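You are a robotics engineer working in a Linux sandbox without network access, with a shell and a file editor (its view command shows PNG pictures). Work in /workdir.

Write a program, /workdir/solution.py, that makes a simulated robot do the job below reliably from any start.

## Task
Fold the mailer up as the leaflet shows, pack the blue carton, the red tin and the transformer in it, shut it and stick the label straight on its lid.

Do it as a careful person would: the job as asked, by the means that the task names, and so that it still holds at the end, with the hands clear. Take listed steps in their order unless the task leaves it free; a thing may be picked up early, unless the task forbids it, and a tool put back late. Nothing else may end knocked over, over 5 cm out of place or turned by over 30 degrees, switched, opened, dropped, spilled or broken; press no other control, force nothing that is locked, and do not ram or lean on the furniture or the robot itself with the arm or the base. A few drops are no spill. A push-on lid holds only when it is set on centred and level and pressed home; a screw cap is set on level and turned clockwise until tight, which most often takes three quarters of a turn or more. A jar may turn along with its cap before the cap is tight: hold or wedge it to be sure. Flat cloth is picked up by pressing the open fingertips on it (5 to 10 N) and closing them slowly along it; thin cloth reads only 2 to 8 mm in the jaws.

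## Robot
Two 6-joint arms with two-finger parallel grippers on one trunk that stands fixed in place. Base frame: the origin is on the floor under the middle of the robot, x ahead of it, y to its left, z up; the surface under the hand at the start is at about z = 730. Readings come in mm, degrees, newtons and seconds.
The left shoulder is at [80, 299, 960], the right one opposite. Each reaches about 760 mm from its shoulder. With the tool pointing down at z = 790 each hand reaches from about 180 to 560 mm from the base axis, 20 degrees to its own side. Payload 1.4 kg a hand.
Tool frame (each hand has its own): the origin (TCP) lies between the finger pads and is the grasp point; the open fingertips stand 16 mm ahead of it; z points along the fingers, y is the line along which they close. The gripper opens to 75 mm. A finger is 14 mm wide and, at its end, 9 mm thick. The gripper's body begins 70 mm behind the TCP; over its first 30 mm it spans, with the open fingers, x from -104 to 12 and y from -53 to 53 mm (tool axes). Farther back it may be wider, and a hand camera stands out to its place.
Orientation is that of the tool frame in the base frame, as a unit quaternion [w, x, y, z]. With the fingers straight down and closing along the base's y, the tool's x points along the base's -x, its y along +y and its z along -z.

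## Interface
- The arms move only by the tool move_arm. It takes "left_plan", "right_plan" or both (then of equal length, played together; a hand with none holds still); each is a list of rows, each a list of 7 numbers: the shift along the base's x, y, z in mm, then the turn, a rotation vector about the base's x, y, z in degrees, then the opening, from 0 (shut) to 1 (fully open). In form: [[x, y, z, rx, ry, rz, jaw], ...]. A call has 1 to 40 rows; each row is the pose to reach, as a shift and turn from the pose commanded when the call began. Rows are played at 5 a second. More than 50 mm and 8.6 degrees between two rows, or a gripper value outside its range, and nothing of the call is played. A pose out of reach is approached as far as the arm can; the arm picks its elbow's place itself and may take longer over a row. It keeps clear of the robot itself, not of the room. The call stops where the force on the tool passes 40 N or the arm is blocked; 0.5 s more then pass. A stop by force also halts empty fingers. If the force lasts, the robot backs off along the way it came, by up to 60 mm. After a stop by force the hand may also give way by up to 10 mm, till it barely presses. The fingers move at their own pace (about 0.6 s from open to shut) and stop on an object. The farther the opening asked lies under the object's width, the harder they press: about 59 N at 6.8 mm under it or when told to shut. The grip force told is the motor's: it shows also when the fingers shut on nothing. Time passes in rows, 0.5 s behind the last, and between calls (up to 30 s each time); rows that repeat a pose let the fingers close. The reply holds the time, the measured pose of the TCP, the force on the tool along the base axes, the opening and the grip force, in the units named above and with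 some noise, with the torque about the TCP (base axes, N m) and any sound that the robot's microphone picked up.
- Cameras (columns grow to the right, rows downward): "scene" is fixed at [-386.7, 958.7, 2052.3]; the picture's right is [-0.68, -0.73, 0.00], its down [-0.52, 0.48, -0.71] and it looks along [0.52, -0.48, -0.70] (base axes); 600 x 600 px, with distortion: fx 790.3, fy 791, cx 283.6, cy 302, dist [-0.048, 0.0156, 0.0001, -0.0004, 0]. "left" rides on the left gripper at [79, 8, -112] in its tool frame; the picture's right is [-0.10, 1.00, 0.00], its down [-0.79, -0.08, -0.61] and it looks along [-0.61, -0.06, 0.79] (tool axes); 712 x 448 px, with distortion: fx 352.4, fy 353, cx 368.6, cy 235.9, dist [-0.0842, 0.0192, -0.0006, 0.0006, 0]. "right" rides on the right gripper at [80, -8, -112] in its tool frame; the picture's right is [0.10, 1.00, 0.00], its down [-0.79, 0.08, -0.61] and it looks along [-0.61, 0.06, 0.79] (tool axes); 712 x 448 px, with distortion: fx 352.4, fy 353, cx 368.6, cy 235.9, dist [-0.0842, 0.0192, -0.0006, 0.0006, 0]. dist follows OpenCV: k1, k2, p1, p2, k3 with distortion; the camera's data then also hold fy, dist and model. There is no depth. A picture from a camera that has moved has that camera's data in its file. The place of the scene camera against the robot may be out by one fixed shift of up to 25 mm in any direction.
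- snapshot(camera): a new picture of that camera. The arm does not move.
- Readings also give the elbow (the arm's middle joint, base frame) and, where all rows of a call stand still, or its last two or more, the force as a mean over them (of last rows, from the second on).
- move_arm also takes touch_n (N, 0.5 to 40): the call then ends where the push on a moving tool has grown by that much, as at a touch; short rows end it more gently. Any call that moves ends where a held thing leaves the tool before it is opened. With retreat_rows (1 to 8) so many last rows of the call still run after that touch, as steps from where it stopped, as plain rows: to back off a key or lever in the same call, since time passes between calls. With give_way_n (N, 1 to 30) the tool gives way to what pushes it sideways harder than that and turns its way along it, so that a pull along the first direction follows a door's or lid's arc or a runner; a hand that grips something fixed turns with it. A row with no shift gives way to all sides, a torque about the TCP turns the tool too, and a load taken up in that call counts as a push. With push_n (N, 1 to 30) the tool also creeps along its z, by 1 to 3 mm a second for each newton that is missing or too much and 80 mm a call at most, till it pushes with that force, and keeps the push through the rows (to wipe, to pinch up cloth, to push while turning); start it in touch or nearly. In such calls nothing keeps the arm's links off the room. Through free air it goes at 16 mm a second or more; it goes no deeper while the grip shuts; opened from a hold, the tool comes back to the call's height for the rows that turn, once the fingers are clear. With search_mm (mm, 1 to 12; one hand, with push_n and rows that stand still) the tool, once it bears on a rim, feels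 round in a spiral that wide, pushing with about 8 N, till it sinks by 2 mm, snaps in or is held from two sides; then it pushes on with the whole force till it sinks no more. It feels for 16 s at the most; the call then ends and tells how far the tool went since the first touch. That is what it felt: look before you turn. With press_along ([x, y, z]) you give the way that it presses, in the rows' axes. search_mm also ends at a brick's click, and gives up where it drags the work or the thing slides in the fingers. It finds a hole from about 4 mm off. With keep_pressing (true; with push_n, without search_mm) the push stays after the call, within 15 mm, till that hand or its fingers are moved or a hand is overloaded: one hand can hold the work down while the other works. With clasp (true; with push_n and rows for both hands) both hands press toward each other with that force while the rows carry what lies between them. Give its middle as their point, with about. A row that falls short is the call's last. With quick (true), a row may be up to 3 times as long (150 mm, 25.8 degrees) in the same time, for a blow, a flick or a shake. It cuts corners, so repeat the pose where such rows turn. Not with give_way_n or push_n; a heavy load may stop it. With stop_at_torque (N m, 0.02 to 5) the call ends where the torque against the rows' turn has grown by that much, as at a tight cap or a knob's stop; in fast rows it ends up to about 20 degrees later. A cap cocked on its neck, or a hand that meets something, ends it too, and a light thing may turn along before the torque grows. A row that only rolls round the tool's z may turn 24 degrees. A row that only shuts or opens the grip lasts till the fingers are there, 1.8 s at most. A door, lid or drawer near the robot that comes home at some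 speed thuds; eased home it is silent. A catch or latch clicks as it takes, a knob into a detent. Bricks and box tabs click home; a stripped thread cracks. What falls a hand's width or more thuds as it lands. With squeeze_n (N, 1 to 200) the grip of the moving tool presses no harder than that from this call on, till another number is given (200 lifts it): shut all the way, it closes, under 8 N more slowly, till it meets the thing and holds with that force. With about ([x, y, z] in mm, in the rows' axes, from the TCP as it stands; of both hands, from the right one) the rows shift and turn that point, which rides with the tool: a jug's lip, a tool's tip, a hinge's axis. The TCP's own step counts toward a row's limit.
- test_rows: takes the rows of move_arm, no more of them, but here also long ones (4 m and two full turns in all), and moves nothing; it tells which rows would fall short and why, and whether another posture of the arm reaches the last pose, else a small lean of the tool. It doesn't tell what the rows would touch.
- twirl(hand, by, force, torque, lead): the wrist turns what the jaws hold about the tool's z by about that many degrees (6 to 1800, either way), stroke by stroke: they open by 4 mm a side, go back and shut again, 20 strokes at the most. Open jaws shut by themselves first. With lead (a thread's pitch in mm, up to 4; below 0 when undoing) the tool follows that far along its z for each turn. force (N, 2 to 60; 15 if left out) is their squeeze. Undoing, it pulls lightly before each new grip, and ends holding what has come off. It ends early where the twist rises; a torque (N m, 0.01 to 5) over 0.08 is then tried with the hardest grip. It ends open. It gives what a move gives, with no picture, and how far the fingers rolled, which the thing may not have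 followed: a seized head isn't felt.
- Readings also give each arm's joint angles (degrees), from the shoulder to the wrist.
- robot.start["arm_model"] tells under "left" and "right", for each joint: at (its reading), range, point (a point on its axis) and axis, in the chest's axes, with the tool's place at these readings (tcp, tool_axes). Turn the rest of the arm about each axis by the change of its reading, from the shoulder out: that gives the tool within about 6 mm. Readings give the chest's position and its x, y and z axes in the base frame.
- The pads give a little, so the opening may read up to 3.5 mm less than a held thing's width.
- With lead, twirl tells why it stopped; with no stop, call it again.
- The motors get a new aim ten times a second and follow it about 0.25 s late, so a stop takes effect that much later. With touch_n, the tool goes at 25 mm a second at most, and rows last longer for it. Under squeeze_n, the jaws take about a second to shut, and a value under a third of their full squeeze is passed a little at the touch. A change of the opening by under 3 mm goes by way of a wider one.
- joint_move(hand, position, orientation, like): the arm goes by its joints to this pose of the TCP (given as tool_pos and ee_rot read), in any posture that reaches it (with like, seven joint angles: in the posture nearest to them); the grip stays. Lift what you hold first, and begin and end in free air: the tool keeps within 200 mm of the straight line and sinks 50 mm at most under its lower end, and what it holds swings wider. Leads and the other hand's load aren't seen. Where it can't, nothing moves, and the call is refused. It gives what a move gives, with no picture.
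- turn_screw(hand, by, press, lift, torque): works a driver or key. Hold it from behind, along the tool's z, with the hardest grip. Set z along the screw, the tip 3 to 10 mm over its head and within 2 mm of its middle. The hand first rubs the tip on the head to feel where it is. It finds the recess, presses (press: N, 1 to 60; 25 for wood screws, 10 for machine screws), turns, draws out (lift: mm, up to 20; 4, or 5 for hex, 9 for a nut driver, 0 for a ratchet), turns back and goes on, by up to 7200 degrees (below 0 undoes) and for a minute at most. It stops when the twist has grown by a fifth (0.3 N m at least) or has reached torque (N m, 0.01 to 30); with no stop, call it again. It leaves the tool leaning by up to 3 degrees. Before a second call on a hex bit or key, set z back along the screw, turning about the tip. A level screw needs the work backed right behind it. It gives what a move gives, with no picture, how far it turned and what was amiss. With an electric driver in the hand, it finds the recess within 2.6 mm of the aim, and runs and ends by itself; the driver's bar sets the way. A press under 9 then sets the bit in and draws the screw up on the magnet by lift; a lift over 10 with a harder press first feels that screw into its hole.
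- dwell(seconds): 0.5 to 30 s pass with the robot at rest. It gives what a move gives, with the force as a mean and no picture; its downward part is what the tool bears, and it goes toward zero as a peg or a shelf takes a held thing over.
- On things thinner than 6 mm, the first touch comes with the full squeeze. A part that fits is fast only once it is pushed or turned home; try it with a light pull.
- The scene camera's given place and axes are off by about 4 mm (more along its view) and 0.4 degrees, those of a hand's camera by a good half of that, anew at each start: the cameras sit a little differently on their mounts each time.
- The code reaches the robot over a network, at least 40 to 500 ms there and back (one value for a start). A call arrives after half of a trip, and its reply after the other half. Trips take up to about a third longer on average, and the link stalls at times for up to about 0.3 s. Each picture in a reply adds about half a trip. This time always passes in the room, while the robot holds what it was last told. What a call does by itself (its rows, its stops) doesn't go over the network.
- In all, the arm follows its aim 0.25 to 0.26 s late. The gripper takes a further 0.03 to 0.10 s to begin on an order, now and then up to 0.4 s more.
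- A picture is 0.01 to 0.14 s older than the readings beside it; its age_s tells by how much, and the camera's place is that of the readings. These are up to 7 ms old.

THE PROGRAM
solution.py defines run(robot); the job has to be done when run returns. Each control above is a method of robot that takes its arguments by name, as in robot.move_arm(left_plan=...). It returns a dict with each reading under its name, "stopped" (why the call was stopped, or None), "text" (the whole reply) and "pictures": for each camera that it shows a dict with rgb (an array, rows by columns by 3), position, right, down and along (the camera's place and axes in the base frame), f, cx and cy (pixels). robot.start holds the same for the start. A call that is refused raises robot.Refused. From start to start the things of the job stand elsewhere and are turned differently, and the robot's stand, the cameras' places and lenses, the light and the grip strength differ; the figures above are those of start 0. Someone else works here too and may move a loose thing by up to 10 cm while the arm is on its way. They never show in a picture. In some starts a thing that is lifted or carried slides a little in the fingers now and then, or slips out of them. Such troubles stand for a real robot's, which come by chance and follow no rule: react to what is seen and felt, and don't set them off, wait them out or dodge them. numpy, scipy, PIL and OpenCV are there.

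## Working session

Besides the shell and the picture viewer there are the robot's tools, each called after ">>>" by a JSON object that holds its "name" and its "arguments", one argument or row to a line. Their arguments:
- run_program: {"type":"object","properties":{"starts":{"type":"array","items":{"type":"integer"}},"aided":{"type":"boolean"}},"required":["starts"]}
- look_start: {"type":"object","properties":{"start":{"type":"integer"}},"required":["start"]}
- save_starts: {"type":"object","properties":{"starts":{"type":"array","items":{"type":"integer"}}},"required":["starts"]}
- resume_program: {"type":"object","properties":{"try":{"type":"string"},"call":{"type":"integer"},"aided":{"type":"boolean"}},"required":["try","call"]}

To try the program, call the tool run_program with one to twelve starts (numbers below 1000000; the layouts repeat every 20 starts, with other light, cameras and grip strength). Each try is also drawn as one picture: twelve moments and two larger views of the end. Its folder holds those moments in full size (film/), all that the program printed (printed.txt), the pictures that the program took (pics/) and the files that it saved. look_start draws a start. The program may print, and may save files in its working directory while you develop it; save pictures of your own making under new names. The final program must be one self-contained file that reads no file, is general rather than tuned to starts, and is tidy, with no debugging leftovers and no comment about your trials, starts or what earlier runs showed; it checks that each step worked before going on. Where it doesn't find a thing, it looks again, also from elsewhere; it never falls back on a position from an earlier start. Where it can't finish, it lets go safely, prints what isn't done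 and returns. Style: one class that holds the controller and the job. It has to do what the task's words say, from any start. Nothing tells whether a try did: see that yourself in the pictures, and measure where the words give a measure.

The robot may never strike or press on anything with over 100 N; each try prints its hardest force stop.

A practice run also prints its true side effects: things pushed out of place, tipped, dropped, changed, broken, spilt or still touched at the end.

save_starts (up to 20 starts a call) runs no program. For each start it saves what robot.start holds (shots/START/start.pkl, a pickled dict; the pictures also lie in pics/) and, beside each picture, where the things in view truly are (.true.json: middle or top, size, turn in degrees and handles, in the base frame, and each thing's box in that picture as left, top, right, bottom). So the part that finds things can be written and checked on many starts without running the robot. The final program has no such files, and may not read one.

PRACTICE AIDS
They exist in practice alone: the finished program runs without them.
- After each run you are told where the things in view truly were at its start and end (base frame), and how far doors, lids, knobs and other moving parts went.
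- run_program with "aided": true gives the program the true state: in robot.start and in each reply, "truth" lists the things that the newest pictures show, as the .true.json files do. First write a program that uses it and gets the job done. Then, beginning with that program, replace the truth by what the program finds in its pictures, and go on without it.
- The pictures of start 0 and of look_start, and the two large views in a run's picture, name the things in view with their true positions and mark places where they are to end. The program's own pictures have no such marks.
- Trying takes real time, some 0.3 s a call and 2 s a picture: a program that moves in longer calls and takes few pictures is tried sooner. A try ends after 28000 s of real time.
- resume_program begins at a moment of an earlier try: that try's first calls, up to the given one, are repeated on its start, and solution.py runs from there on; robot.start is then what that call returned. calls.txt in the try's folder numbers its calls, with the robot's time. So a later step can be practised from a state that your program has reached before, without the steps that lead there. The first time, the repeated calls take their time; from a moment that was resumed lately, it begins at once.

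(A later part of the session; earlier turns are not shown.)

```bash
cd /workdir; wc src/*; cat src/d_fold.py
```

```text
   86   799  5123 src/a_head.py
  401  2308 19836 src/b_core.py
  403  2838 23359 src/c_vision.py
  520  3742 29813 src/d_fold.py
  280  1965 16077 src/e_pack.py
 1690 11652 94208 total
    # ---- holding and feeling

    def check(self, holds, otherwise):
        if not holds:
            raise self.Failed(otherwise)

    def has_card(self, hand):
        return 0.7 < self.width(hand) < 6

    def hold_down(self, hand, place, rot, over, force=22, level=CARD):
        """Presses on a lying panel with the shut fingers."""
        corner = min(((x, y, TIP) for x in (-6, 7) for y in (-7.5, 7.5)), key=lambda p: (rot @ p)[2])

        def tip(z, share=0.0):
            return self.at([*place, level + z], rot, 0, corner, (0, 0, -share * force))

        depth = 2
        self.reach(hand, [tip(z) for z in (over, 20, 12, 5, 2, -1)] + [tip(-depth, 0.7)], hold=1)
        for _ in range(4):
            missing = force - self.state[hand + "_wrist_force"][2]
            if missing < 4:
                break
            depth += missing / 5
            self.go(hand, [tip(-depth, 0.7)], step=2, hold=1)

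    def hold_floor(self, hand):
        self.hold_down(hand, (-41, 47 * SIDE[hand]), self.tilt(-2, 21 * SIDE[hand], -86 * SIDE[hand]), 128)

    def leave_floor(self, hand):
        here = self.here(hand)
        self.go(hand, [self.moved(here, [4 * (z > 0), SIDE[hand] * y, z]) for y, z in ((0, 0), (0, 20), (25, 90), (110, 130))])

    def feel_board(self, hand, at_height, on_tool):
        """The height at which a fingertip's corner meets the board."""
        self.go(hand, [at_height(6)])
        for z in np.arange(0, -8, -1.5):
            self.go(hand, [at_height(z)], step=2, hold=1)
            if self.state[hand + "_wrist_force"][2] > 4.5:
                break
        return self.fingertip(hand, on_tool)[2]

    def overshoot(self, hand):
        """How far the fingertips stand beyond their waypoint, in the mailer's axes."""
        (pos, rot), goal = self.pose(hand), self.goal[hand]
        return (pos - goal.pos + TIP * (rot - goal.rot)[:, 2]) @ self.turn(z=self.box[2])

    def follow(self, hand):
        """Takes the mailer to be where the hand that holds it has got to."""
        self.box[:2] = self.placed(self.overshoot(hand))[:2]
        self.goal[hand] = None

    # ---- front and back wall

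    def front_grip(self, front, jaw=0.0, back=0.0, out=0.0, centred=False):
        """The right hand at the front wall's edge. Past the wrist's reach the jaws open and one finger presses on."""
        over = max(0, front - 122)
        jaw = max(jaw, 3 + 0.45 * over if over else 0)
        point = self.on("front", {"back": back, "front": front}, (-103.5 - 0.7 * out, 25 - 0.7 * out, 0), lying="back")
        return self.at(point + [0.1 * over, 0, 0], self.tilt(back + front - over - 90, -52, 90), jaw,
                       (0, max(CARD, 0 if centred else jaw) / 2, TIP), np.array([6.75, 0, -13.5]) * min(1, over / 20))

    def ear_grip(self, back, jaw=0.0, tool=None, out=0.0, centred=False):
        """The left hand at the flat left ear of the back wall, which it turns the wall by."""
        tool = back if tool is None else tool
        over = max(0, tool - 122)
        jaw = max(jaw, 3 + 0.45 * over if over else 0)
        centred = centred or not jaw
        point = self.on("left back ear", {"back": back}, (101, 108 + out, centred * CARD / 2))
        return self.at(point - [0.1 * over, 0, 0], self.tilt(90 - tool + over, 32, 90), jaw,
                       (0, 0 if centred else -jaw / 2, TIP), np.array([-4, 0, -6]) * min(1, over / 8))

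    def lift_floor(self):
        """With the back wall held down, rolls the floor up by the front edge; ends with that edge pinched.

        A first small lift leaves the edge a little off the board, and tells where it gives under the finger."""
        low, high, corner = self.tilt(-4, -34, 90), self.tilt(-27.3, -36, 71.7), (7, WIDE / 2, TIP)

        def flat(x, z, force=0.0):
            return self.at([x, 20, z], low, WIDE, corner, (force, 0, 0))

        def lifted(angle, share=1.0, sink=0.0):
            point = self.on("front", {"back": angle, "front": angle / 4}, (sink - 117.5, 20, 0), lying="back")
            return self.at(point + [1 + give * np.interp(angle, [40, 75], [1, 0]), 0, board - 2],
                           self.blend(low, high, (angle - 25) / 35), WIDE, corner,
                           (share * np.interp(angle, [20, 45, 65], [7, 5, 2]), 0, 0))

        self.reach("right", [flat(-110, 70), flat(-121, 30)])
        board, give = self.feel_board("right", lambda z: flat(-121, z), corner), 0
        self.go("right", [flat(-121, board - 1)] + [flat(-116, board - 1, 7)] * 2 + [lifted(a) for a in (2, 5, 10, 16, 16)], step=10)
        give = self.overshoot("right")[0]
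        if give > 11:
            self.go("right", [flat(-110, 70)])
            return False
        self.go("right", [lifted(a) for a in (19, 22, 22, 15, 8)] + [flat(-119, 4), flat(-122, 2), flat(-122, board - 2.5)], hold=1)
        self.go("right", [flat(-121, board - 1)] + [flat(give - 116, board - 1, 7)] * 2 + [lifted(a) for a in (2, 5, 10, 16)], step=10)
        self.go("right", [lifted(a, 1, max(0, a - 62)) for a in (22, 28, 34, 41, 48, 56, 64, 70, 76, 82)])
        self.wait(5)
        self.go("right", [lifted(a, 0.3, 20) for a in (70, 60, 50)])
        self.go("right", [self.front_grip(3, jaw, back=52) for jaw in (WIDE, 45, 19)])
        self.go("right", [self.front_grip(3, back=52)], hold=3)
        return self.has_card("right")

    def make_room(self):
        """Pushes a blank that lies close to the robot outward, by the near edges of its inner walls."""
        way = min(NEAREST - self.box[0], 28)
        corner = {hand: (7, 7.5 * SIDE[hand], TIP) for hand in HANDS}

        def tip(hand, x, z):
            return self.at([x, SIDE[hand] * 185, z], self.tilt(3, 8 * SIDE[hand], -90 * SIDE[hand]), 0, corner[hand])

        if way > 4:
            self.move({h: self.via(h, tip(h, 0, 0).rot) + [tip(h, -62, 90), tip(h, -62, 20)] for h in HANDS})
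            board = {h: self.feel_board(h, lambda z: tip(h, -62, z), corner[h]) for h in HANDS}
            self.both(lambda h: [tip(h, -62, board[h]), tip(h, way - 53, board[h]), tip(h, way - 60, 4), tip(h, way - 62, 40)], step=8)
            self.box[0] += way
            self.locate()

    def raise_front(self):
        for _ in range(3):
            self.make_room()
            self.hold_down("left", (95, 70), self.tilt(16, 37.2, -100.4), 78)
            lifted = any(self.lift_floor() for _ in range(3))
            here = self.here("left")
            self.go("left", [here, self.moved(here, back=30), self.moved(here, [-45, 70, 50], back=35)])
            if lifted:
                break
            self.locate(("back", "lid"))
        self.check(lifted, "the front edge could not be lifted")
        path = [self.front_grip(front, back=back) for back, front in ((45, 12), (35, 28), (25, 45), (15, 63), (6, 80), (0, 90))]
        self.box[0] = min(self.box[0], self.home[0] + 4)
        self.go("right", path + [self.front_grip(a) for a in (92, 100, 112, 122)], hold=1)
        self.follow("right")
        self.go("right", [self.front_grip(a) for a in (127, 132, 138, 144, 149)], hold=1)
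        self.wait(8)
        self.go("right", [self.front_grip(a, 16.5) for a in (144, 138, 130, 123, 115, 107, 99)]
                + [self.front_grip(88, 16.5, centred=True)])
        self.go("right", [self.front_grip(88, jaw, centred=True) for jaw in (7.5, 0)], hold=2)
        self.folds.update(front=84, back=40)
        self.check(self.has_card("right"), "the front wall did not stay in the hand")

    def raise_back(self):
        beside = self.ear_grip(40, WIDE, 80, out=60, centred=True)
        self.reach("left", [self.moved(beside, [0, 0, 60])]
                   + [self.ear_grip(45, 56, 77, out, centred=True) for out in (40, 0)], hold=1)
        self.go("left", [self.ear_grip(back, jaw, max(75, back)) for back, jaw in (
            (40, 45), (50, 34), (60, 22.5), (70, 15), (80, 9), (82, 0))], hold=3)
        self.check(self.has_card("left"), "the back wall's ear was missed")
        self.go("right", [self.front_grip(88, jaw, out=out, centred=True) for jaw, out in (
            (7.5, 0), (16.5, 0), (16.5, 50), (16.5, 110))] + [self.parked("right")])
        self.go("left", [self.ear_grip(a) for a in (90, 100, 111, 122)], hold=1)
        self.follow("left")
        self.go("left", [self.ear_grip(a) for a in (127, 132, 138, 143)], hold=1)
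        self.wait(8)
        self.go("left", [self.ear_grip(a, 16.5) for a in (138, 130, 123, 114, 105, 96)]
                + [self.ear_grip(a, jaw, out=out, centred=True) for a, jaw, out in ((85, 22.5, 0), (80, 30, 0), (80, 30, 70))])
        self.folds.update(back=74)
        self.locate(("front", "back", "lid"))
        self.check(self.folds["front"] > 70 and self.folds["back"] > 55, "the front and back wall do not stand")

    # ---- side walls

    def fold_ear(self, hand, wall):
        """Sweeps an ear in with the pad of one finger, well past square so that it stays in."""
        ear, side, end = f"{hand} {wall} ear", SIDE[hand], 1 if wall == "back" else -1
        opening, postures = EAR_SWEEP[ear]

        def sweep(angle, share=1.0, up=0.0, jaw=None):
            folds = {**self.folds, ear: angle}
            gap = np.interp(angle, [25, 85, 100, 115], [opening, 10, 10, 0])
            point = end * np.interp(angle, [0, 70, 100, 150], [71, 79, 80, 78]), side * 136, -4.5
            rot = self.tilt(*(np.interp(angle, (-8, 40, 90, 150), column) for column in zip(*postures)))
            return self.at(self.on(ear, folds, point) + [0, 0, up], rot, gap if jaw is None else jaw,
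                           (0, -end * (gap / 2 + 3.75), 14),
                           share * np.interp(angle, [0, 20, 160], [0, 1.5, 2.5]) * self.normal(ear, folds))

        start = sweep(-8 if wall == "back" else -14, 0)
        self.reach(hand, [self.moved(start, [end * x, side * y, z]) for x, y, z in (
            (5, 42, 95), (10, 30, 35), (10, 8, 8), (0, 0, 0))])
        self.go(hand, [sweep(a) for a in (0, 10, 20, 32, 45, 60, 75, 90, 102, 114, 126, 138, 155)], hold=18)
        up = -10 if hand == "left" else 0
        back = [sweep(a, share, up * k, 0) for a, share, k in (
            (140, 0.5, 0.2), (125, 0.3, 0.7), (110, 0.1, 1), (95, 0, 1), (78, 0, 1), (78, 0, 1), (78, 0, 1))]
        self.go(hand, back + [self.moved(back[-1], [-8, side * 25, 10]), self.moved(back[-1], [-10, side * 45, 60])])
        self.folds[ear] = 91

    def secure_ear(self, hand, wall):
        """Folds an ear in, again if need be, till the hand's camera sees that it no longer stands out."""
        ear = f"{hand} {wall} ear"
        for _ in range(3):
            self.fold_ear(hand, wall)
            self.reach(hand, [self.lookout(hand)], hold=1)
            if self.support([self.look(hand)], {ear: 90}, {ear: 5}) > 0:
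                return
            self.folds[ear] = 15
            self.leave_floor(OTHER[hand])
            self.locate(("front", "back", "lid", ear))
            self.hold_floor(OTHER[hand])
        raise self.Failed(f"the {ear} did not stay in")

    def slide_out(self):
        """Squares the mailer up by its front wall, far enough from the robot for the wrists to have room."""
        def grip(front, jaw=0.0, out=0.0):
            return self.front_grip(front, jaw, out=out, centred=True)

        self.reach("right", [grip(88, 34, 110), grip(86, 34, 50), grip(86, 34), grip(88, 22.5), grip(88, 11), grip(88)], hold=3)
        self.check(self.has_card("right"), "the front wall was missed")
        self.box = np.array([max(352, self.home[0]), self.home[1], 0])
        self.go("right", [self.moved(grip(90), [0, 0, 3])], step=8, hold=2)
        self.go("right", [grip(90, 7.5), grip(90, 16.5), grip(90, 16.5, 50), grip(90, 16.5, 110)])

    def side_folds(self, hand, outer, top, inner):
        return {hand + " outer": outer, hand + " top": top, hand + " inner": inner}

    def at_edge(self, hand, y, z, force=0.0):
        """The shut fingers beside a lying side, with their inner corner at this distance from the middle and this height."""
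        side = SIDE[hand]
        return self.at([-6, side * y, z], self.tilt(-16, 2 * side, 0), 0, (7, -7.5 * side, TIP), (0, -side * force, 0))

    def crease_side(self, hand):
        """Lifts the side's far edge by friction, so that it stays up far enough for a finger to get under it."""
        side, tip = SIDE[hand], partial(self.at_edge, hand)

        def edge(outer, top, inner, force=5.0, sink=1.5):
            point = self.on(hand + " inner", self.side_folds(hand, outer, top, inner), (0, side * 215.6, CARD / 2))
            return tip(side * point[1] - give, board + point[2] - CARD / 2 - sink, force)

        def catch():
            return [tip(221.5, board - 1)] + [tip(215 - give, board - 1, 5)] * 2 + [edge(1, 1, 1), edge(3, 3, 2), edge(5, 5, 4)]

        board, give = self.feel_board(hand, partial(tip, 222), (7, -7.5 * side, TIP)), 0
        self.go(hand, catch() + [edge(8, 7, 6)], step=10, hold=1)
        give = -side * self.overshoot(hand)[1] - 1.5
        if give > 9:
            return False
        self.go(hand, [tip(214, 15, 3), tip(220, 4), tip(223, 2), tip(223, board - 2.5)], hold=1)
        self.go(hand, catch() + [edge(7, 10, 7), edge(8, 20, 10, 4, 2.5), edge(8, 33, 12, 4, 3), edge(8, 48, 14, 3, 3)], step=10, hold=6)
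        self.go(hand, [edge(5, 38, 8, 1, 3), edge(0, 27, 2, 0, 3), tip(222, 26)], step=10)
        return True

    def rolling(self, hand, outer, curl, gap=0.0, out=0.0):
        """The inner finger on the inner wall as the side rises and curls in."""
        side, angle = SIDE[hand], outer + curl
        folds = self.side_folds(hand, outer, 0.75 * curl, 0.25 * curl)
        point = self.on(hand + " inner", folds, (-10, side * (158.5 + np.interp(angle, [36, 100, 240], [48, 38, 42])), -4.5))
        push = self.normal(hand + " inner", folds) * np.interp(angle, [30, 60, 130, 240], [0, 2, 2.5, 3])
        push[1] *= np.interp(angle, [100, 130], [1, 0])
        rot = self.turn(x=-side * np.interp(angle, [60, 130], [26, 30])) @ self.tilt(-np.interp(angle, [70, 170], [14, 19]), 0, 0)
        return self.at(point + [0, side * out, 0], rot, gap, (0, -side * (gap / 2 + 3.75), 12), push)

    def curl_side(self, hand):
        """Opens the jaws to straddle the outer wall, and curls the inner wall over."""
        self.go(hand, [self.rolling(hand, 85, 58, gap) for gap in (30, 44, 57)], step=12, hold=1)
        self.go(hand, [self.rolling(hand, 85, 72, 57), self.rolling(hand, 85, 90, 53.9)], step=12)

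    def closing(self, hand, curl, lean, depth, clear=1.0, force=2.5):
        """One finger outside the outer wall, the other on the inner wall as it swings down."""
        side, top = SIDE[hand], min(95, curl - 35)
        folds = self.side_folds(hand, 89, top, curl - top)
        point = self.on(hand + " inner", folds, (-12, side * (158.5 + depth), -4.2))
        if curl > 155:
            point[2] = max(point[2], 62.4 + depth * self.cos(curl) + 4.2 * self.sin(curl))
        span = 94.3 + clear - side * point[1]
        gap = span / self.cos(lean) if lean > 0 else span * self.cos(lean) - (59.8 - point[2]) * self.sin(lean)
        gap = np.clip(gap - 3.75, 0, WIDE)
        return self.at(point, self.turn(x=-side * lean) @ self.tilt(-21, 0, 0), gap, (0, -side * (gap / 2 + 3.75), 12),
                       self.normal(hand + " inner", folds) * [force, 0, force])

    def raise_side(self, hand):
        """Nudges aside what lies at the side's far edge, gets a finger under it and carries the side up till its outer wall stands."""
        def low(outer, by, out=0.0):
            return self.moved(self.rolling(hand, outer, 40, out=out), [0, 0, -by])

        self.reach(hand, [self.at_edge(hand, y, z) for y, z in ((205, 110), (205, 50), (205, 7), (238, 7), (222, 7))], step=20)
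        for _ in range(3):
            if self.crease_side(hand):
                self.go(hand, [low(-6, -10, 22), low(-6, 8, 22), low(-6, 8, 11)])
                self.go(hand, [low(0, 8, 3), low(8, 6), low(18, 4), low(32, 2)] + [self.rolling(hand, *angles) for angles in (
                    (46, 40), (60, 40), (75, 40), (84, 44), (85, 55, 18))], step=12)
                views = [self.look(h) for h in HANDS]
                if self.support(views, self.side_folds(hand, 83, 40, 15), self.side_folds(hand, 10, 20, 5)) > 0:
                    return
            self.go(hand, [self.moved(self.here(hand), [0, 20 * SIDE[hand], 50]), self.at_edge(hand, 222, 110), self.at_edge(hand, 222, 60)])
        raise self.Failed(f"the {hand} side did not come up")

    def square_walls(self):
        """The left hand pushes the front wall upright and holds the back wall so, which lowers the ears' tips."""
        rot, here = self.tilt(-2, 25, -86), self.here("left")

        def behind(front, up=0.0):
            return self.at(self.on("front", {"front": front}, (-105, 55, -4.5)) + [0, 0, up], rot, 0, (0, 3.75, 14))

        self.go("left", [here, self.moved(here, [8, 0, 20]), self.moved(here, [8, 20, 75]), behind(55, 45), behind(60)])
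        self.go("left", [behind(a) for a in (70, 80, 87, 92)], hold=1)
        self.go("left", [behind(80), behind(70), behind(66, 60), self.at([-50, 170, 150], rot)])
        self.reach("left", [self.moved(self.ear_grip(70, 60, 80, 60, centred=True), [0, 0, 60])]
                   + [self.ear_grip(72, 52, 80, out, centred=True) for out in (40, 0)], hold=1)
        self.go("left", [self.ear_grip(66, 34, 80), self.ear_grip(76, 19, 82), self.ear_grip(86, 9),
                         self.ear_grip(88), self.ear_grip(89)], hold=3)
        self.check(self.has_card("left"), "the back wall's ear was missed")

    def latch_side(self, hand):
        """Swings the inner wall down, squeezes it to the outer wall and draws it down till its tabs click."""
        self.go(hand, [self.closing(hand, *pose) for pose in (
            (102, 27, 42), (112, 22, 43), (124, 12, 45), (135, 3, 47), (146, -5, 49), (156, -10, 50))], step=12)
        home = self.closing(hand, 181, -9, 48, clear=0, force=0)
        shut = home._replace(jaw=0)
        self.clicked = False
        self.go(hand, [self.closing(hand, 164, -10, 50), self.closing(hand, 171, -10, 49), self.closing(hand, 177, -10, 48, -1),
                       home._replace(jaw=home.jaw - 2.25), shut], hold=4, squeeze_n=45)
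        self.go(hand, [shut], hold=4, squeeze_n=8)
        for depth, force in ((2, 5), (4, 9), (6, 12)):
            self.go(hand, [self.moved(shut, [0, 0, -depth])._replace(push=force * shut.rot[:, 2])], hold=2)
            if self.clicked:
                break
        self.go(hand, [self.here(hand, 0), self.here(hand, 26)], hold=2, squeeze_n=200)
        free = self.here(hand, 52)._replace(rot=self.turn(z=self.box[2]) @ self.tilt(-21, 0, 0))
        self.go(hand, [self.moved(free, [-5, 0, z]) for z in (8, 70, 110)])
        self.folds.update(self.side_folds(hand, 89, 82, 98), front=86, back=88)

    def seat_side(self, hand):
        """Checks that a rolled wall stands, and presses its top down level."""
        def above(z, force=0.0):
            return self.at([-18, SIDE[hand] * 88.5, z], self.tilt(-21, 0, 0), 0, (7, 0, TIP), (0, 0, -force))

        views = self.locate(("front", "back", "lid"))
        self.check(self.support(views, {}, self.side_folds(hand, 55, 60, 45)) > 0, f"the {hand} wall did not latch")
        self.reach(hand, [above(130), above(80)])
        lag = self.settle(hand, above(68), tries=2) * [1, 1, 0]
        self.go(hand, [self.moved(above(z, force), lag) for z, force in ((65, 0), (62, 0), (60, 8), (58, 14), (56, 20))], hold=4)
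        self.go(hand, [above(66), above(110)])
        self.check(self.clicked, f"the tabs of the {hand} wall did not click")
        self.folds.update(self.side_folds(hand, 89.5, 87, 93))

    def fold_right_ears(self):
        self.hold_floor("left")
        self.secure_ear("right", "back")
        self.leave_floor("left")
        self.slide_out()
        self.locate(("front", "back", "lid"))

    def fold_right_side(self):
        self.hold_floor("left")
        self.secure_ear("right", "front")
        self.raise_side("right")
        self.square_walls()
        self.curl_side("right")
        self.latch_side("right")
        self.go("left", [self.ear_grip(a, jaw, out=out, centred=True) for a, jaw, out in (
            (88, 11, 0), (87, 22.5, 0), (87, 30, 0), (87, 30, 70))])
        self.seat_side("right")

    def fold_left_side(self):
        self.hold_floor("right")
        for wall in ("back", "front"):
            self.secure_ear("left", wall)
        self.raise_side("left")
        self.curl_side("left")
        self.leave_floor("right")
        self.latch_side("left")
        self.seat_side("left")

    # ---- the lid

    def fold_wings(self):
        """Pinches both wings up, then squeezes them against the lid so that they stay square to it."""
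        def posture(hand):
            return self.tilt(0, 47, -90) if hand == "left" else self.tilt(0, -50, 90)

        def wing(hand, angle, x, y, z):
            return self.on(hand + " wing", {**self.folds, hand + " wing": angle}, (x, SIDE[hand] * y, z))

        def pinch(hand, angle, jaw=0.0, back=0.0):
            rot = self.turn(z=SIDE[hand] * angle) @ posture(hand)
            return self.moved(self.at(wing(hand, angle, 187.5, 118, CARD / 2), rot, jaw), back=back)

        def claw(hand, angle, force=0.0, gap=42.0, out=0.0):
            return self.at(wing(hand, angle, 185.5, 115, 0) + [0, SIDE[hand] * out, 0], posture(hand), gap,
                           (-6, -SIDE[hand] * gap / 2, TIP), (0, -SIDE[hand] * force, 0))

        def release(hand, gap, out=0.0):
            point = self.on("lid", self.folds, (185.5, SIDE[hand] * 56, -gap / 12)) + [0, SIDE[hand] * out, 0.4 * out]
            return self.at(point, posture(hand), gap, (-6, SIDE[hand] * gap / 2, TIP))

        self.both(lambda h: [pinch(h, 0, 45, back=70), pinch(h, 0, 45)], hold=1)
        self.both(lambda h: [pinch(h, 0, 22.5), pinch(h, 0)], hold=3)
        self.check(all(map(self.has_card, HANDS)), "a wing of the lid was missed")
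        self.both(lambda h: [pinch(h, angle) for angle in (15, 30, 45, 60, 72, 84)], hold=8)
        self.both(lambda h: [pinch(h, 70), pinch(h, 55), pinch(h, 48, 11), pinch(h, 46, 22.5), pinch(h, 46, 22.5, 50)])
        self.both(lambda h: [claw(h, 35, out=45), claw(h, 35, out=8)], hold=1)
        self.both(lambda h: [claw(h, *pose) for pose in ((45, 1), (60, 2), (75, 3), (90, 4), (105, 4))], step=12, hold=1)
        self.both(lambda h: [claw(h, *pose) for pose in ((118, 4, 36), (130, 3, 29), (141, 2.5, 23), (152, 2, 15.5 + 1.5 * SIDE[h]))],
                  step=12, hold=1)
        self.wait(2)
        self.both(lambda h: [release(h, *pose) for pose in ((30,), (50,), (70,), (70,), (70,), (70, 40), (70, 100))], step=20)
        self.folds.update({hand + " wing": 88 for hand in HANDS})
        views = self.locate(("lid", "flap"))
        self.check(all(self.support(views, {}, {hand + " wing": 45}) > 0 for hand in HANDS), "the lid's wings did not stay in")

    def bend_flap(self):
        """Pinches the tuck flap over and presses it on with the rear finger; tells whether it went down far enough."""
        def grip(flap, jaw=0.0, back=0.0):
            point = self.on("flap", {**self.folds, "flap": flap}, (276, -35, CARD / 2))
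            return self.moved(self.at(point, self.tilt(-flap, -54, 90), jaw, (0, 0, 12)), back=back)

        def press(flap, tool, force, jaw=60.0):
            point = self.on("flap", {**self.folds, "flap": flap}, (274, -35, 0))
            return self.at(point, self.tilt(-tool, -54, 90), jaw, (0, -jaw / 2, TIP), (0.27 * force, 0, -force))

        def height():
            return self.fingertip("right", (0, -30, TIP))[2]

        rest = self.folds["flap"]
        self.reach("right", [grip(rest, 50, back=70), grip(rest, 50)], hold=1)
        self.go("right", [grip(rest, 22.5), grip(rest)], hold=3)
        if not self.has_card("right"):
            self.go("right", [grip(rest, 50)] * 3 + [grip(rest, 50, back=70)])
            return False
        self.go("right", [grip(a) for a in (15, 30, 45, 60, 74) if a > rest], hold=1)
        self.go("right", [press(77, 74, force, jaw) for jaw, force in ((7.5, 3), (22.5, 4.5), (37.5, 4.5), (60, 4.5))], hold=1)
        self.go("right", [press(87, 68, 5), press(99, 62, 5.3), press(112, 56, 5.3)], hold=1)
        bears = height() > 150
        for force in np.arange(6, 13, 0.8):
            if height() > 168:
                self.go("right", [press(112, 56, force)], hold=1)
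        self.wait(4)
        bent = bears and height() < 168
        self.go("right", [press(100, 56, 3.5), press(80, 56, 1), press(58, 56, 0), self.moved(press(45, 52, 0), back=70)])
        self.folds["flap"] = 68 if bent else 36
        return bent

    def crease_flap(self):
        for _ in range(3):
            bent = self.bend_flap()
            self.locate(("lid",))
            if bent:
                return
        raise self.Failed("the tuck flap did not stay bent")

    def lid_folds(self, lid, flap=0.0):
        """The folds with the lid leaning this far from upright; it takes the back wall along at first."""
        back = np.interp(lid, [5, 35], [86.5, 91])
        return {"back": back, "lid": lid + 90 - back, "flap": flap}

    def on_flap(self, lid, flap, gap, push=(0, 0, 0), reach=38.0, slant=None):
        """The right hand astride the lid's ridge, with its front finger on the flap."""
        point = self.on("flap", self.lid_folds(lid, flap), (232 + reach, -25, 0))
        pitch = max(-30, lid - (slant or 90 - flap / 2))
        return self.at(point, self.turn(z=-5 - self.box[2]) @ self.tilt(-pitch, -66, 90), gap, (7, gap / 2, TIP), push)

    def on_lid(self, lid, force=0.0):
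        """The left hand's shut fingers on the lid."""
        folds = self.lid_folds(lid)
        return self.at(self.on("lid", folds, (204, 40, 0)), self.tilt(0, 40, -90), 0, (6, -5, TIP), force * self.normal("lid", folds))

    def lean_lid(self, rest):
        """Leans an upright lid by its flap, pressing down so that the mailer neither slides nor tips."""
        self.go("right", [self.on_flap(rest + lean, flap, 56, (-0.3 * force, 0, -force), slant=30 + lean)
                          for lean, flap, force in ((1, 66, 0.4), (6, 78, 2), (11, 85, 3), (16, 88, 3.3))], step=10, hold=1)
        self.go("right", [self.on_flap(lid, 88, 56, (0, 0, -3)) for lid in np.linspace(rest + 16, 48, 5)[1:]], step=10, hold=1)

    def tuck_flap(self):
        """The left hand bears on the lid while the right one pushes the flap in behind the front wall."""
        def pushed(lid, flap, reach=38.0):
            force = np.interp(flap, [55, 114], [0, 4]) * self.normal("flap", self.lid_folds(lid, flap))
            return self.on_flap(lid, flap, 68, force, reach)

        def borne(lid):
            return self.on_lid(lid, np.interp(lid - rest, [3, 40], [0, 2.3]))

        rest = self.folds["back"] + self.folds["lid"] - 90
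        leaned = rest < 32
        above = self.on_flap(rest, 30, 56, slant=30)
        self.reach("right", [self.moved(above, [0, -80, 30]), above])
        self.settle("right", self.on_flap(rest, 50 if leaned else 40, 56, slant=30))
        if leaned:
            self.lean_lid(rest)
        else:
            self.go("right", [pushed(rest, flap, 42) for flap in (50, 62, 75)], step=10)
        self.reach("left", [self.moved(self.on_lid(36), [0, 40, 50]), self.on_lid(36), self.on_lid(43)])
        self.go("left", [self.on_lid(48), borne(52)], step=8, hold=1)
        self.go("right", [pushed(52, flap) for flap in (88, 97, 106, 114)], step=10, hold=1)
        for steps in (((57, 38), (62, 38)), ((66, 35), (70, 29))):
            self.move({"left": [borne(lid) for lid, _ in steps], "right": [pushed(lid, 114, reach) for lid, reach in steps]},
                      step=10, hold=1)
        free = self.moved(self.on_flap(70, 80, 68, reach=29), [0, 0, 5])
        self.move({"left": [self.on_lid(74, 4)], "right": [free]}, step=10)
        self.go("right", [self.moved(free, [0, 0, 15], back=80)])

    def see_lid(self):
        """Looks how far the lid has gone; returns the views."""
        views = self.locate(("front",))
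        shapes = [{**self.folds, "lid": lid, "flap": 86 if lid > 70 else 65} for lid in (*range(3, 84, 8), 93)]
        self.folds = max(shapes, key=lambda folds: sum(self.likeness(view, self.box, folds) for view in views))
        if self.folds["lid"] < 70:
            self.box, self.folds, _ = self.fit_mailer(views, self.box, ("lid",))
        return views

    def press_lid(self, path, seconds):
        """Presses the lid down along a path of angles and forces, and leaves it free to rise again."""
        self.go("left", [self.on_lid(*pose) for pose in path], step=8, hold=1)
        self.wait(seconds)
        self.go("left", [self.on_lid(lid) for lid in (path[-1][0] - 5, 70, 50)] + [self.moved(self.on_lid(50), back=80)])

    def shut_lid(self):
        """Shuts the lid and sees that it stays. The flap holds it by its spring, so one that has let go is first bent back."""
        for force in (10, 14, 18, 18):
            if self.folds["lid"] > 45:
                self.reach("left", [self.moved(self.on_lid(42), back=80), self.on_lid(42)])
            if 45 < self.folds["lid"] < 70:
                self.press_lid([(60, 1), (72, 3), (83, 8)], 2)
                self.see_lid()
            if self.folds["lid"] < 70:
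                self.tuck_flap()
            self.press_lid([(83, 5), (87, 7), (93, force)], 6)
            self.folds.update(front=85, back=88, lid=93, flap=86)
            self.wait(30)
            self.see_lid()
            if self.folds["lid"] > 90:
                return
        raise self.Failed("the lid did not stay shut")
```

```bash
cd /workdir; cat src/a_head.py src/b_core.py
```

```text
"""Folds a roll-end mailer, packs three goods in it, shuts it and sticks the label on its lid.

Lengths are in mm, angles in degrees, forces in N. The mailer's frame has its origin under the middle
of the floor panel, x toward the lid and y to the left. A fold angle is 0 where the card lies flat.
"""
import re
from collections import namedtuple
from functools import partial
from itertools import product

import cv2
import numpy as np
from scipy.optimize import least_squares
from scipy.spatial.transform import Rotation

Waypoint = namedtuple("Waypoint", "pos rot jaw push", defaults=[np.zeros(3)])
Panel = namedtuple("Panel", "parent pivot axis outline")
Part = namedtuple("Part", "colour layer corners")
Good = namedtuple("Good", "parts half_size slot pitches offset")
Grasp = namedtuple("Grasp", "turn pitch width jaw height")

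HANDS = ("left", "right")
SIDE = {"left": 1, "right": -1}
OTHER = {"left": "right", "right": "left"}
JOINTS = [0, 1, 3, 4, 5, 6]
STIFFNESS = np.array([290, 300, 320, 16, 15.5, 9])
DOWN = np.diag([-1.0, 1.0, -1.0])
WIDE = 75.0
TIP = 16.0
FINGERTIPS = np.array([[5.3, -39.5, 15.2], [5.3, 39.5, 15.2]])
# Spheres (x, y, z, radius) in the tool's frame: one finger, counted from its pad, and the rest of the hand.
FINGER = np.array([(3, 4, 12, 4), (-3, 4, 12, 4), (1, 6, -6, 6), (-16, 6, -6, 6), (-3, 9, -30, 9), (-40, 9, -32, 9),
                   (-70, 11, -52, 11), (-90, 16, -56, 9)])
HAND = np.array([*product((-84, -46, -8), (-33, 0, 33), [-86], [25]), (-44, 0, -125, 34), (-44, 0, -166, 34),
                 (50, 0, -112, 12), (88, 0, -127, 20)])
WRIST = np.array([-44, 0, -166])

BOARD_Z = 741.0
CARD = 2.6
NEAREST = 340.0
EAR = [(62, 90), (115.5, 90), (113.5, 120), (99.5, 146), (66, 146), (62, 142)]
WING = [(119, 82), (226.2, 82), (208.1, 131.8), (168, 131.8), (151.3, 122.6), (137.3, 112.6), (128.2, 103.9), (122, 94)]
PANELS = {
    "floor": Panel(None, None, None, [(-59, -93), (59, -93), (59, 93), (-59, 93)]),
    "front": Panel("floor", (-59, 0), (0, 1, 0), [(-117.5, -90), (-59, -90), (-59, 90), (-117.5, 90)]),
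    "back": Panel("floor", (59, 0), (0, -1, 0), [(59, -90), (117.5, -90), (117.5, 90), (59, 90)]),
    "lid": Panel("back", (117.5, 0), (0, -1, 0), [(117.5, -82), (232, -82), (232, 82), (117.5, 82)]),
    "flap": Panel("lid", (232, 0), (0, -1, 0), [
        (232, -78), (265, -78), (274, -75), (281, -69), (284, -60), (284, 60), (281, 69), (274, 75), (265, 78), (232, 78)]),
    **{f"{hand} {name}": Panel(parent.format(hand), (0, side * outline[0][1]), (side, 0, 0), np.multiply(outline, [1, side]))
       for hand, side in SIDE.items() for name, parent, outline in (
           ("front ear", "front", np.multiply(EAR, [-1, 1])),
           ("back ear", "back", EAR),
           ("wing", "lid", WING),
           ("outer", "floor", [(-60.5, 93), (60.5, 93), (60.5, 151.5), (-60.5, 151.5)]),
           ("top", "{} outer", [(-56.7, 151.5), (56.7, 151.5), (56.4, 158.5), (-56.4, 158.5)]),
           ("inner", "{} top", [(-56.4, 158.5), (56.4, 158.5), (53.7, 215.6), (-53.7, 215.6)]))}}

# For each ear: the jaws' opening at first, and the tool's pitch, lean and yaw at -8, 40, 90 and 150 degrees of its sweep.
EAR_SWEEP = {
    "right back ear": (70, ((20, -60, 68), (2, -60, 60), (-19, -50, 82), (-24, -48, 90))),
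    "right front ear": (34, ((-16, -48, 86), (-18, -52, 90), (-3, -52, 80), (5, -52, 76))),
    "left back ear": (50, ((12, 21, 84), (15, 27, 86), (-10, 32, 82), (-30, 35, 70))),
    "left front ear": (34, ((-17, 32, 76), (-20, 33, 82), (-10, 35, 86), (1, 36, 87)))}

# Boxes with a margin around the flat mailer: the board, the table, the label feeder and the leaning leaflet.
FURNITURE = [((-500, -400, -50), (290, 400, -3)), ((-500, -400, -50), (600, 400, -12)), ((140, -341, 0), (272, -209, 80)),
             *(((295 + 0.7 * z, -335, -11), (560, 150, z + 20)) for z in range(0, 241, 30))]
# The bench on the left and what stands on it, with y counted from its edge.
BENCH = [((-500, -2, 83), (330, 500, 128)), ((-500, 21, -50), (330, 500, 90)), ((-400, 54, 0), (310, 500, 150)),
         ((-400, 99, 0), (310, 500, 450))]
SHELF = (-500, -900, 780), (178, 900, 885)

# Each good: its looks, half its size, its place in the mailer, the tool's pitches there, and how far behind its middle it is held.
GOODS = {
    "blue carton": Good([Part("blue", 0, list(product((-28, 28), (-28, 28), (-11, 11)))),
                         Part("grey", 1, list(product((-27, 27), (-27, 11), [11])))], (28, 28, 11), (24, 33), (36, 45), 8),
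    "red tin": Good([Part("red", 0, [(25 * np.cos(a), 25 * np.sin(a), z) for a in np.arange(0, 6.28, 0.26) for z in (4, 10)])],
                    (25, 25, 10), (28, -35), (41, 47), 0),
    "transformer": Good([Part("yellow", 0, list(product((-13, 13), (8, 16.5), (-8, 8)))),
                         Part("yellow", 0, list(product((-13, 13), (-16.5, -8), (-8, 8)))),
                         Part("grey", 0, list(product((-22, 22), (-8, 8), (-11, 11))))], (22, 17, 11), (-20, -28), (17, 21), 0)}
GRIP = np.array([0, 0, 13.0])
LABEL = [Part("white", 0, list(product((-45, 45), (-35, 35), [0])))]
LABEL_AT = (2, -18)


class Packer:
    """The controller of both arms and the job."""

    class Failed(Exception):
        """A step of the job could not be done."""

    def __init__(self, robot):
        self.robot = robot
        self.state = robot.start
        self.chest = np.array(robot.start["chest position"], float)
        self.model = {h: self.read_model(robot.start["arm_model"][h]) for h in HANDS}
        self.error = {h: np.zeros(21) for h in HANDS}
        self.command = {h: self.read_pose(h) for h in HANDS}
        self.jaw = dict.fromkeys(HANDS, WIDE)
        self.goal = dict.fromkeys(HANDS)
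        self.drifted = False
        self.clicked = False
        self.balance = {h: self.white_balance(robot.start["pictures"][h]["rgb"]) for h in HANDS} | {"scene": np.ones(3)}
        self.goods = {}
        self.marks = self.outline_marks()
        self.box = np.zeros(3)
        self.home = np.zeros(3)
        self.bench = 374.0
        self.folds = dict.fromkeys(PANELS, 0.0)

    # ---- geometry

    @staticmethod
    def sin(angle):
        return np.sin(np.radians(angle))

    @staticmethod
    def cos(angle):
        return np.cos(np.radians(angle))

    @staticmethod
    def unit(v):
        v = np.asarray(v, float)
        return v / (np.linalg.norm(v, axis=-1, keepdims=True) + 1e-12)

    @staticmethod
    def about(axis, radians):
        x, y, z = axis
        k = np.array([[0, -z, y], [z, 0, -x], [-y, x, 0]])
        return np.eye(3) + np.sin(radians) * k + (1 - np.cos(radians)) * k @ k

    def turn(self, x=0.0, y=0.0, z=0.0):
        return self.about(self.unit([x, y, z]), np.radians(np.linalg.norm([x, y, z])))

    @staticmethod
    def turn_between(a, b):
        """The rotation vector that takes orientation a to b."""
        return Rotation.from_matrix(b @ a.T).as_rotvec(degrees=True)

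    def tilt(self, pitch, lean, yaw):
        """The tool pointing down, turned by yaw, then its rear end leant toward +y and pitched toward +x."""
        return self.turn(y=pitch) @ self.turn(x=-lean) @ self.turn(z=yaw) @ DOWN

    def blend(self, start, end, share):
        return self.turn(*(np.clip(share, 0, 1) * self.turn_between(start, end))) @ start

    # ---- the mailer's shape

    def frames(self, folds):
        """Each panel's turn and shift in the mailer's frame."""
        frames = {"floor": (np.eye(3), np.zeros(3))}
        for name, panel in PANELS.items():
            if panel.parent:
                rot, shift = frames[panel.parent]
                fold = self.about(panel.axis, np.radians(folds.get(name, 0)))
                pivot = np.array([*panel.pivot, CARD / 2])
                frames[name] = rot @ fold, rot @ (pivot - fold @ pivot) + shift
        return frames

    def on(self, panel, folds, point, lying="floor"):
        """Where a point of the flat blank is at these folds, with one panel lying on the board."""
        frames = self.frames(folds)
        (rot, shift), (base, origin) = frames[panel], frames[lying]
        return (rot @ point + shift - origin) @ base

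    def normal(self, panel, folds):
        """The direction in which a panel folds on."""
        return self.frames(folds)[panel][0][:, 2]

    def placed(self, points, box=None):
        """Points of the mailer's frame in the room."""
        x, y, yaw = self.box if box is None else box
        return np.asarray(points, float) @ self.turn(z=yaw).T + [x, y, BOARD_Z]

    def local(self, points):
        """Points of the room in the mailer's frame."""
        return (points - self.placed([0, 0, 0])) @ self.turn(z=self.box[2])

    # ---- the arms' kinematics

    def read_model(self, model):
        return dict(
            at=np.radians(model["at"])[JOINTS], range=np.radians(model["range"])[JOINTS],
            point=np.array(model["point"])[JOINTS] + self.chest,
            axis=self.unit(np.array(model["axis"])[JOINTS]), tcp=np.array(model["tcp"]) + self.chest,
            axes=Rotation.from_matrix(np.array(model["tool_axes"]).T).as_matrix())

    def read_pose(self, hand):
        w, x, y, z = self.state[hand + "_ee_rot"]
        return np.array(self.state[hand + "_tool_pos"], float), Rotation.from_quat([x, y, z, w]).as_matrix()

    def chain(self, hand, q):
        """The tool's pose and each joint's point and axis at these angles."""
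        model = self.model[hand]
        rot, shift, points, axes = np.eye(3), np.zeros(3), [], []
        for point, axis, angle in zip(model["point"], model["axis"], q - model["at"]):
            point, axis = rot @ point + shift, rot @ axis
            step = self.about(axis, angle)
            rot, shift = step @ rot, step @ (shift - point) + point
            points.append(point)
            axes.append(axis)
        return rot @ model["tcp"] + shift, rot @ model["axes"], np.array(points), np.array(axes)

    def limits(self, hand, margin):
        return self.model[hand]["range"] + np.radians([margin, -margin])

    def solve(self, hand, pos, rot, q, offset=0.0, margin=0.0):
        """Joint angles for a pose, searched from q, and what is left of the error."""
        limits = self.limits(hand, margin)
        for _ in range(60):
            p, r, points, axes = self.chain(hand, q + offset)
            miss = np.r_[pos - p, np.radians(self.turn_between(r, rot)) * 200]
            if np.linalg.norm(miss) < 0.03:
                break
            jac = np.vstack([np.cross(axes, p - points).T, 200 * axes.T])
            free = ~(((q <= limits[:, 0]) & (jac.T @ miss < 0)) | ((q >= limits[:, 1]) & (jac.T @ miss > 0)))
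            jac = jac * free
            step = np.linalg.solve(jac.T @ jac + 25 * np.eye(6), jac.T @ miss)
            q = np.clip(q + step * 0.3 / max(0.3, np.abs(step).max()), limits[:, 0], limits[:, 1])
        return q, np.linalg.norm(miss)

    def joints(self, hand):
        q = np.radians(self.state[hand + "_joint angles"])[JOINTS]
        return self.solve(hand, *self.read_pose(hand), q)[0]

    def true_pose(self, hand, q, error=None):
        """Where the tool really is at these joint readings.

        The error holds the joints' offsets, the shift and lean of the arm's base, the shift and turn
        of the camera on its mount, and the shift of the fingertips."""
        error = self.error[hand] if error is None else error
        pos, rot = self.chain(hand, q + np.radians(error[:6]))[:2]
        base, lean = self.model[hand]["point"][0], self.turn(*error[9:12])
        return lean @ (pos + rot @ error[18:21] - base) + base + error[6:9], lean @ rot

    def true_joints(self, hand, pos, rot, q):
        """The joint readings at which the tool really has this pose, and the miss."""
        error = self.error[hand]
        base, lean = self.model[hand]["point"][0], self.turn(*error[9:12])
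        pos = lean.T @ (pos - rot @ error[18:21] - base - error[6:9]) + base
        return self.solve(hand, pos, lean.T @ rot, q, np.radians(error[:6]), margin=1.5)

    def pose(self, hand):
        return self.true_pose(hand, self.joints(hand))

    def aim(self, hand):
        """The true pose that the hand is now commanded to."""
        return self.true_pose(hand, self.solve(hand, *self.command[hand], self.joints(hand))[0])

    def fingertip(self, hand, on_tool=(0, 0, TIP)):
        """Where a point of the tool is, in the mailer's frame."""
        pos, rot = self.pose(hand)
        return self.local(pos + rot @ on_tool)

    def posture(self, hand, pos, rot):
        """The joint readings for a pose and how far they stay from their ends; below zero where it is out of reach."""
        q, miss = self.true_joints(hand, pos, rot, self.model[hand]["at"])
        limits = self.model[hand]["range"]
        return q, np.degrees(np.r_[q - limits[:, 0], limits[:, 1] - q, q[2] - np.radians(21)]).min() if miss < 0.5 else -5 - miss

    def width(self, hand):
        return self.state[hand + "_width"]

    # ---- motion

    def at(self, point, rot, jaw=0.0, on_tool=(0, 0, TIP), push=(0, 0, 0)):
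        """The waypoint that puts a point of the tool at a point of the mailer's frame, pushing as told."""
        yaw = self.turn(z=self.box[2])
        return Waypoint(self.placed(point) - yaw @ rot @ on_tool, yaw @ rot, jaw, yaw @ push)

    @staticmethod
    def moved(waypoint, shift=(0, 0, 0), back=0.0):
        """The waypoint shifted in the room and drawn back along the fingers."""
        return waypoint._replace(pos=waypoint.pos + shift - back * waypoint.rot[:, 2])

    def go(self, hand, path, **options):
        self.move({hand: path}, **options)

    def both(self, path_of, **options):
        self.move({hand: path_of(hand) for hand in HANDS}, **options)

    def move(self, paths, step=35.0, hold=0, **options):
        """Takes one hand or both through lists of waypoints, and then holds still for some rows."""
        last = {h: self.goal[h] or Waypoint(*self.aim(h), self.jaw[h]) for h in paths}
        joints = {h: self.joints(h) for h in paths}
        rows = []
        for k in range(max(map(len, paths.values()))):
            goal = {h: Waypoint(*path[min(k, len(path) - 1)]) for h, path in paths.items()}
            swings = {h: self.swing(h, last[h], goal[h], joints[h]) for h in paths}
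            count = int(np.ceil(max(max(
                np.linalg.norm(goal[h].pos - last[h].pos) / step, swings[h][0] / 7,
                np.linalg.norm(goal[h].push - last[h].push) / 4, 0.5) for h in paths)))
            for share in np.arange(1, count + 1) / count:
                row = {}
                for h in paths:
                    pos = last[h].pos + share * (goal[h].pos - last[h].pos)
                    push = last[h].push + share * (goal[h].push - last[h].push)
                    joints[h], miss = self.true_joints(h, pos, swings[h][1](share), joints[h])
                    if miss > 40:
                        raise self.Failed(f"the {h} hand cannot reach {np.round(pos)}")
                    row[h] = Waypoint(*self.chain(h, self.braced(h, joints[h], push))[:2], goal[h].jaw)
                rows.append(row)
            last = goal
        self.goal.update(last)
        self.play(rows + rows[-1:] * hold, **options)

    def swing(self, hand, start, goal, q):
        """How far the tool turns between two waypoints, and its orientation on the way.

        A wide turn follows the joints, so that the wrist takes the way round that it can."""
        turn = np.linalg.norm(self.turn_between(start.rot, goal.rot))
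        if turn < 60:
            return turn, lambda share: self.blend(start.rot, goal.rot, share)
        end = self.posture(hand, goal.pos, goal.rot)[0]

        def between(share):
            return self.true_pose(hand, q + share * (end - q))[1] if share < 1 else goal.rot

        return 10 * max(np.linalg.norm(self.turn_between(between(k / 10), between((k + 1) / 10)))
                        for k in range(10)), between

    def braced(self, hand, q, push):
        """The joint command under which the soft joints stay at q while the fingertips push."""
        pos, rot, points, axes = self.chain(hand, q)
        q = q + np.cross(axes, pos + TIP * rot[:, 2] - points) @ push / 1000 / STIFFNESS
        return np.clip(q, *self.limits(hand, 1.0).T)

    def spaced(self, rows):
        """The rows, with more between them where a step would be longer than the robot takes."""
        last, spaced = {h: Waypoint(*self.command[h], 0) for h in HANDS}, []
        for row in rows:
            count = int(max(max(np.linalg.norm(w.pos - last[h].pos) / 48,
                                np.linalg.norm(self.turn_between(last[h].rot, w.rot)) / 8.4) for h, w in row.items())) + 1
            spaced += [{h: Waypoint(last[h].pos + share * (w.pos - last[h].pos), self.blend(last[h].rot, w.rot, share), w.jaw)
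                        for h, w in row.items()} for share in np.arange(1, count + 1) / count]
            last.update(row)
        return spaced

    def play(self, rows, **options):
        """Plays rows of commanded poses, and goes on where card leaving the jaws, a slight shortfall or one jolt cuts a call."""
        cuts = 0
        while rows:
            rows = self.spaced(rows)
            part = rows[:40]
            self.state = self.robot.move_arm(**options, **{
                h + "_plan": [[float(v) for v in (*(row[h].pos - self.command[h][0]),
                                                  *self.turn_between(self.command[h][1], row[h].rot), row[h].jaw / WIDE)]
                              for row in part] for h in part[0]})
            text, stopped = self.state["text"], self.state["stopped"]
            self.clicked |= "click" in text
            short = re.search(r"short by ([\d.]+) mm", text)
            if not stopped and not short:
                for h, last in part[-1].items():
                    self.command[h], self.jaw[h] = last[:2], last.jaw
                rows = rows[40:]
                continue
            named = re.search(r"row (\d+)", text)
            cut = min(int(named[1]), len(part)) - 1 if named else len(part) - 1
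            for h, last in part[cut].items():
                self.command[h], self.jaw[h] = last[:2], last.jaw
            reset = [h for h in HANDS if stopped or f"{h} hand out of reach" in text]
            rows = [{**{h: Waypoint(*self.command[h], self.jaw[h]) for h in reset}, **row} for row in rows[cut:]]
            self.command.update({h: self.read_pose(h) for h in reset})
            harmless = "left the tool" in stopped if stopped else float(short[1]) < 15
            self.drifted, cuts = True, cuts + (1 if harmless else 5)
            if cuts > 8 or not (harmless or stopped):
                self.goal = dict.fromkeys(HANDS)
                raise self.Failed(stopped or "a pose was out of reach")
            rows = rows[1:] if short else rows

    def wait(self, seconds):
        self.state = self.robot.dwell(seconds=seconds)
        self.clicked |= "click" in self.state["text"]

    def resync(self):
        """After a stop, tells the robot anew which poses its free hands are commanded to."""
        for hand in HANDS * self.drifted:
            pos, rot = self.command[hand]
            try:
                self.state = self.robot.joint_move(
                    hand=hand, position=pos.tolist(), orientation=np.roll(Rotation.from_matrix(rot).as_quat(), 1).tolist(),
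                    like=self.state[hand + "_joint angles"])
            except self.robot.Refused:
                return
        self.drifted = False

    def settle(self, hand, goal, tolerance=0.6, tries=3):
        """Goes to a waypoint in free air, takes out what the soft joints leave of the way, and tells how much."""
        self.go(hand, [goal], hold=1)
        for _ in range(tries):
            now, aim = self.pose(hand), self.aim(hand)
            if np.linalg.norm(goal.pos - now[0]) < tolerance:
                break
            self.go(hand, [(aim[0] + 0.8 * (goal.pos - now[0]), aim[1], goal.jaw)], hold=1)
        return self.aim(hand)[0] - goal.pos

    def here(self, hand, jaw=None):
        return Waypoint(*self.pose(hand), self.jaw[hand] if jaw is None else jaw)

    def parked(self, hand):
        return Waypoint(np.array([270.0, SIDE[hand] * 330 + 30, 1000.0]), DOWN, self.jaw[hand])

    def via(self, hand, rot, jaw=0.0):
        """The way to a new orientation: a wide turn is made upright and well beside the mailer."""
        def upright(r):
            return self.about(self.unit(np.cross(r[:, 2], [0, 0, -1])), np.arccos(np.clip(-r[2, 2], -1, 1))) @ r

        now, then = upright(self.aim(hand)[1]), upright(rot)
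        if np.linalg.norm(self.turn_between(now, then)) < 50:
            return []
        beside = self.placed([0, SIDE[hand] * 245, 165])
        return [Waypoint(beside, now, jaw), Waypoint(beside, then, jaw)]

    def reach(self, hand, path, **options):
        self.go(hand, self.via(hand, path[0].rot, path[0].jaw) + path, **options)

    # ---- keeping clear

    def obstacles(self, but=None):
        """The furniture, the mailer's panels and the goods as boxes: orientations, middles and half sizes."""
        boxes = [(self.turn(z=self.home[2]), self.placed(np.add(low, high) / 2, self.home), np.subtract(high, low) / 2)
                 for low, high in FURNITURE]
        edge = [self.home[0], self.home[1] + self.bench, BOARD_Z]
        boxes += [(np.eye(3), np.mean(ends, 0), np.ptp(ends, 0) / 2) for ends in (SHELF, *np.add(BENCH, edge))]
        for name, (rot, shift) in self.frames(self.folds).items():
            low, high = np.min(PANELS[name].outline, 0), np.max(PANELS[name].outline, 0)
            boxes.append((self.turn(z=self.box[2]) @ rot, self.placed(rot @ [*(low + high) / 2, CARD / 2] + shift),
                          [*(high - low) / 2, 0 if name == "floor" else CARD]))
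        boxes += [(self.attitude(pose), pose[:3], GOODS[name].half_size) for name, pose in self.goods.items() if name != but]
        return [np.array(column) for column in zip(*boxes)]

    @staticmethod
    def gap(spheres, boxes):
        rots, middles, halves = boxes
        out = np.abs(np.einsum("sbi,bij->sbj", spheres[:, None, :3] - middles, rots)) - halves
        return np.min(np.linalg.norm(np.maximum(out, 0), axis=2) + np.minimum(out.max(2), 0) - spheres[:, 3:])

    def room(self, hand, waypoint, boxes, load=0.0):
        """The least of the hand's distance to the boxes and of what its joints have left."""
        pos, rot, jaw = waypoint[:3]
        own = np.vstack([*((FINGER + [0, jaw / 2, 0, 0]) * [1, side, 1, 1] for side in (1, -1)), HAND, [*GRIP, load]])
        room = self.gap(np.c_[own[:, :3] @ rot.T + pos, own[:, 3]], boxes)
        if room < -8:
            return room - 50
        q, slack = self.posture(hand, pos, rot)
        tcp, axes, points, _ = self.chain(hand, q + np.radians(self.error[hand][:6]))
        motor = pos + rot @ WRIST + np.outer([1.2, 2], points[4] - tcp - axes @ WRIST)
        return min(room, self.gap(np.c_[motor, [36, 36]], boxes), slack + 1)

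    @staticmethod
    def best(choices, room_of, enough=4.0):
        """The first choice with enough room, or else the roomiest."""
        tried = []
        for choice in choices:
            tried.append((room_of(choice), choice))
            if tried[-1][0] >= enough:
                break
        return max(tried, key=lambda pair: pair[0])

    def travel(self, hand, goal, holding=None, **options):
        """Goes to a waypoint by the first of a few ways that is clear: straight, round the mailer's side, or over the top."""
        start, boxes = Waypoint(*self.aim(hand), goal.jaw), self.obstacles(holding)

        def aside(waypoint):
            x, y, z = self.local(waypoint.pos)
            return waypoint._replace(pos=self.placed([x, SIDE[hand] * max(SIDE[hand] * y, 250), max(z, 120)]))

        def above(waypoint, z):
            return self.moved(waypoint, [0, 0, max(0, BOARD_Z + z - waypoint.pos[2])])

        def room_of(way):
            rooms = [99]
            for a, b in zip([start] + way, way):
                turn, between = self.swing(hand, a, b, self.posture(hand, a.pos, a.rot)[0])
                count = int(max(np.linalg.norm(b.pos - a.pos) / 30, turn / 12)) + 1
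                rooms += [self.room(hand, (a.pos + k / count * (b.pos - a.pos), between(k / count), goal.jaw), boxes, 34)
                          for k in range(1, count + 1)]
            return min(rooms[:-1])

        middle = Waypoint((start.pos + goal.pos) / 2, self.blend(start.rot, goal.rot, 0.5), goal.jaw)
        ways = [[], [aside(middle)], [aside(start)], [aside(goal)], [aside(start), aside(goal)],
                *([above(start, z), above(goal, z)] for z in (170, 220, 280))]
        way = self.best(ways, lambda way: room_of(way + [goal]))[1]
        self.go(hand, [corner for corner in way for _ in range(3)] + [goal], **options)
```

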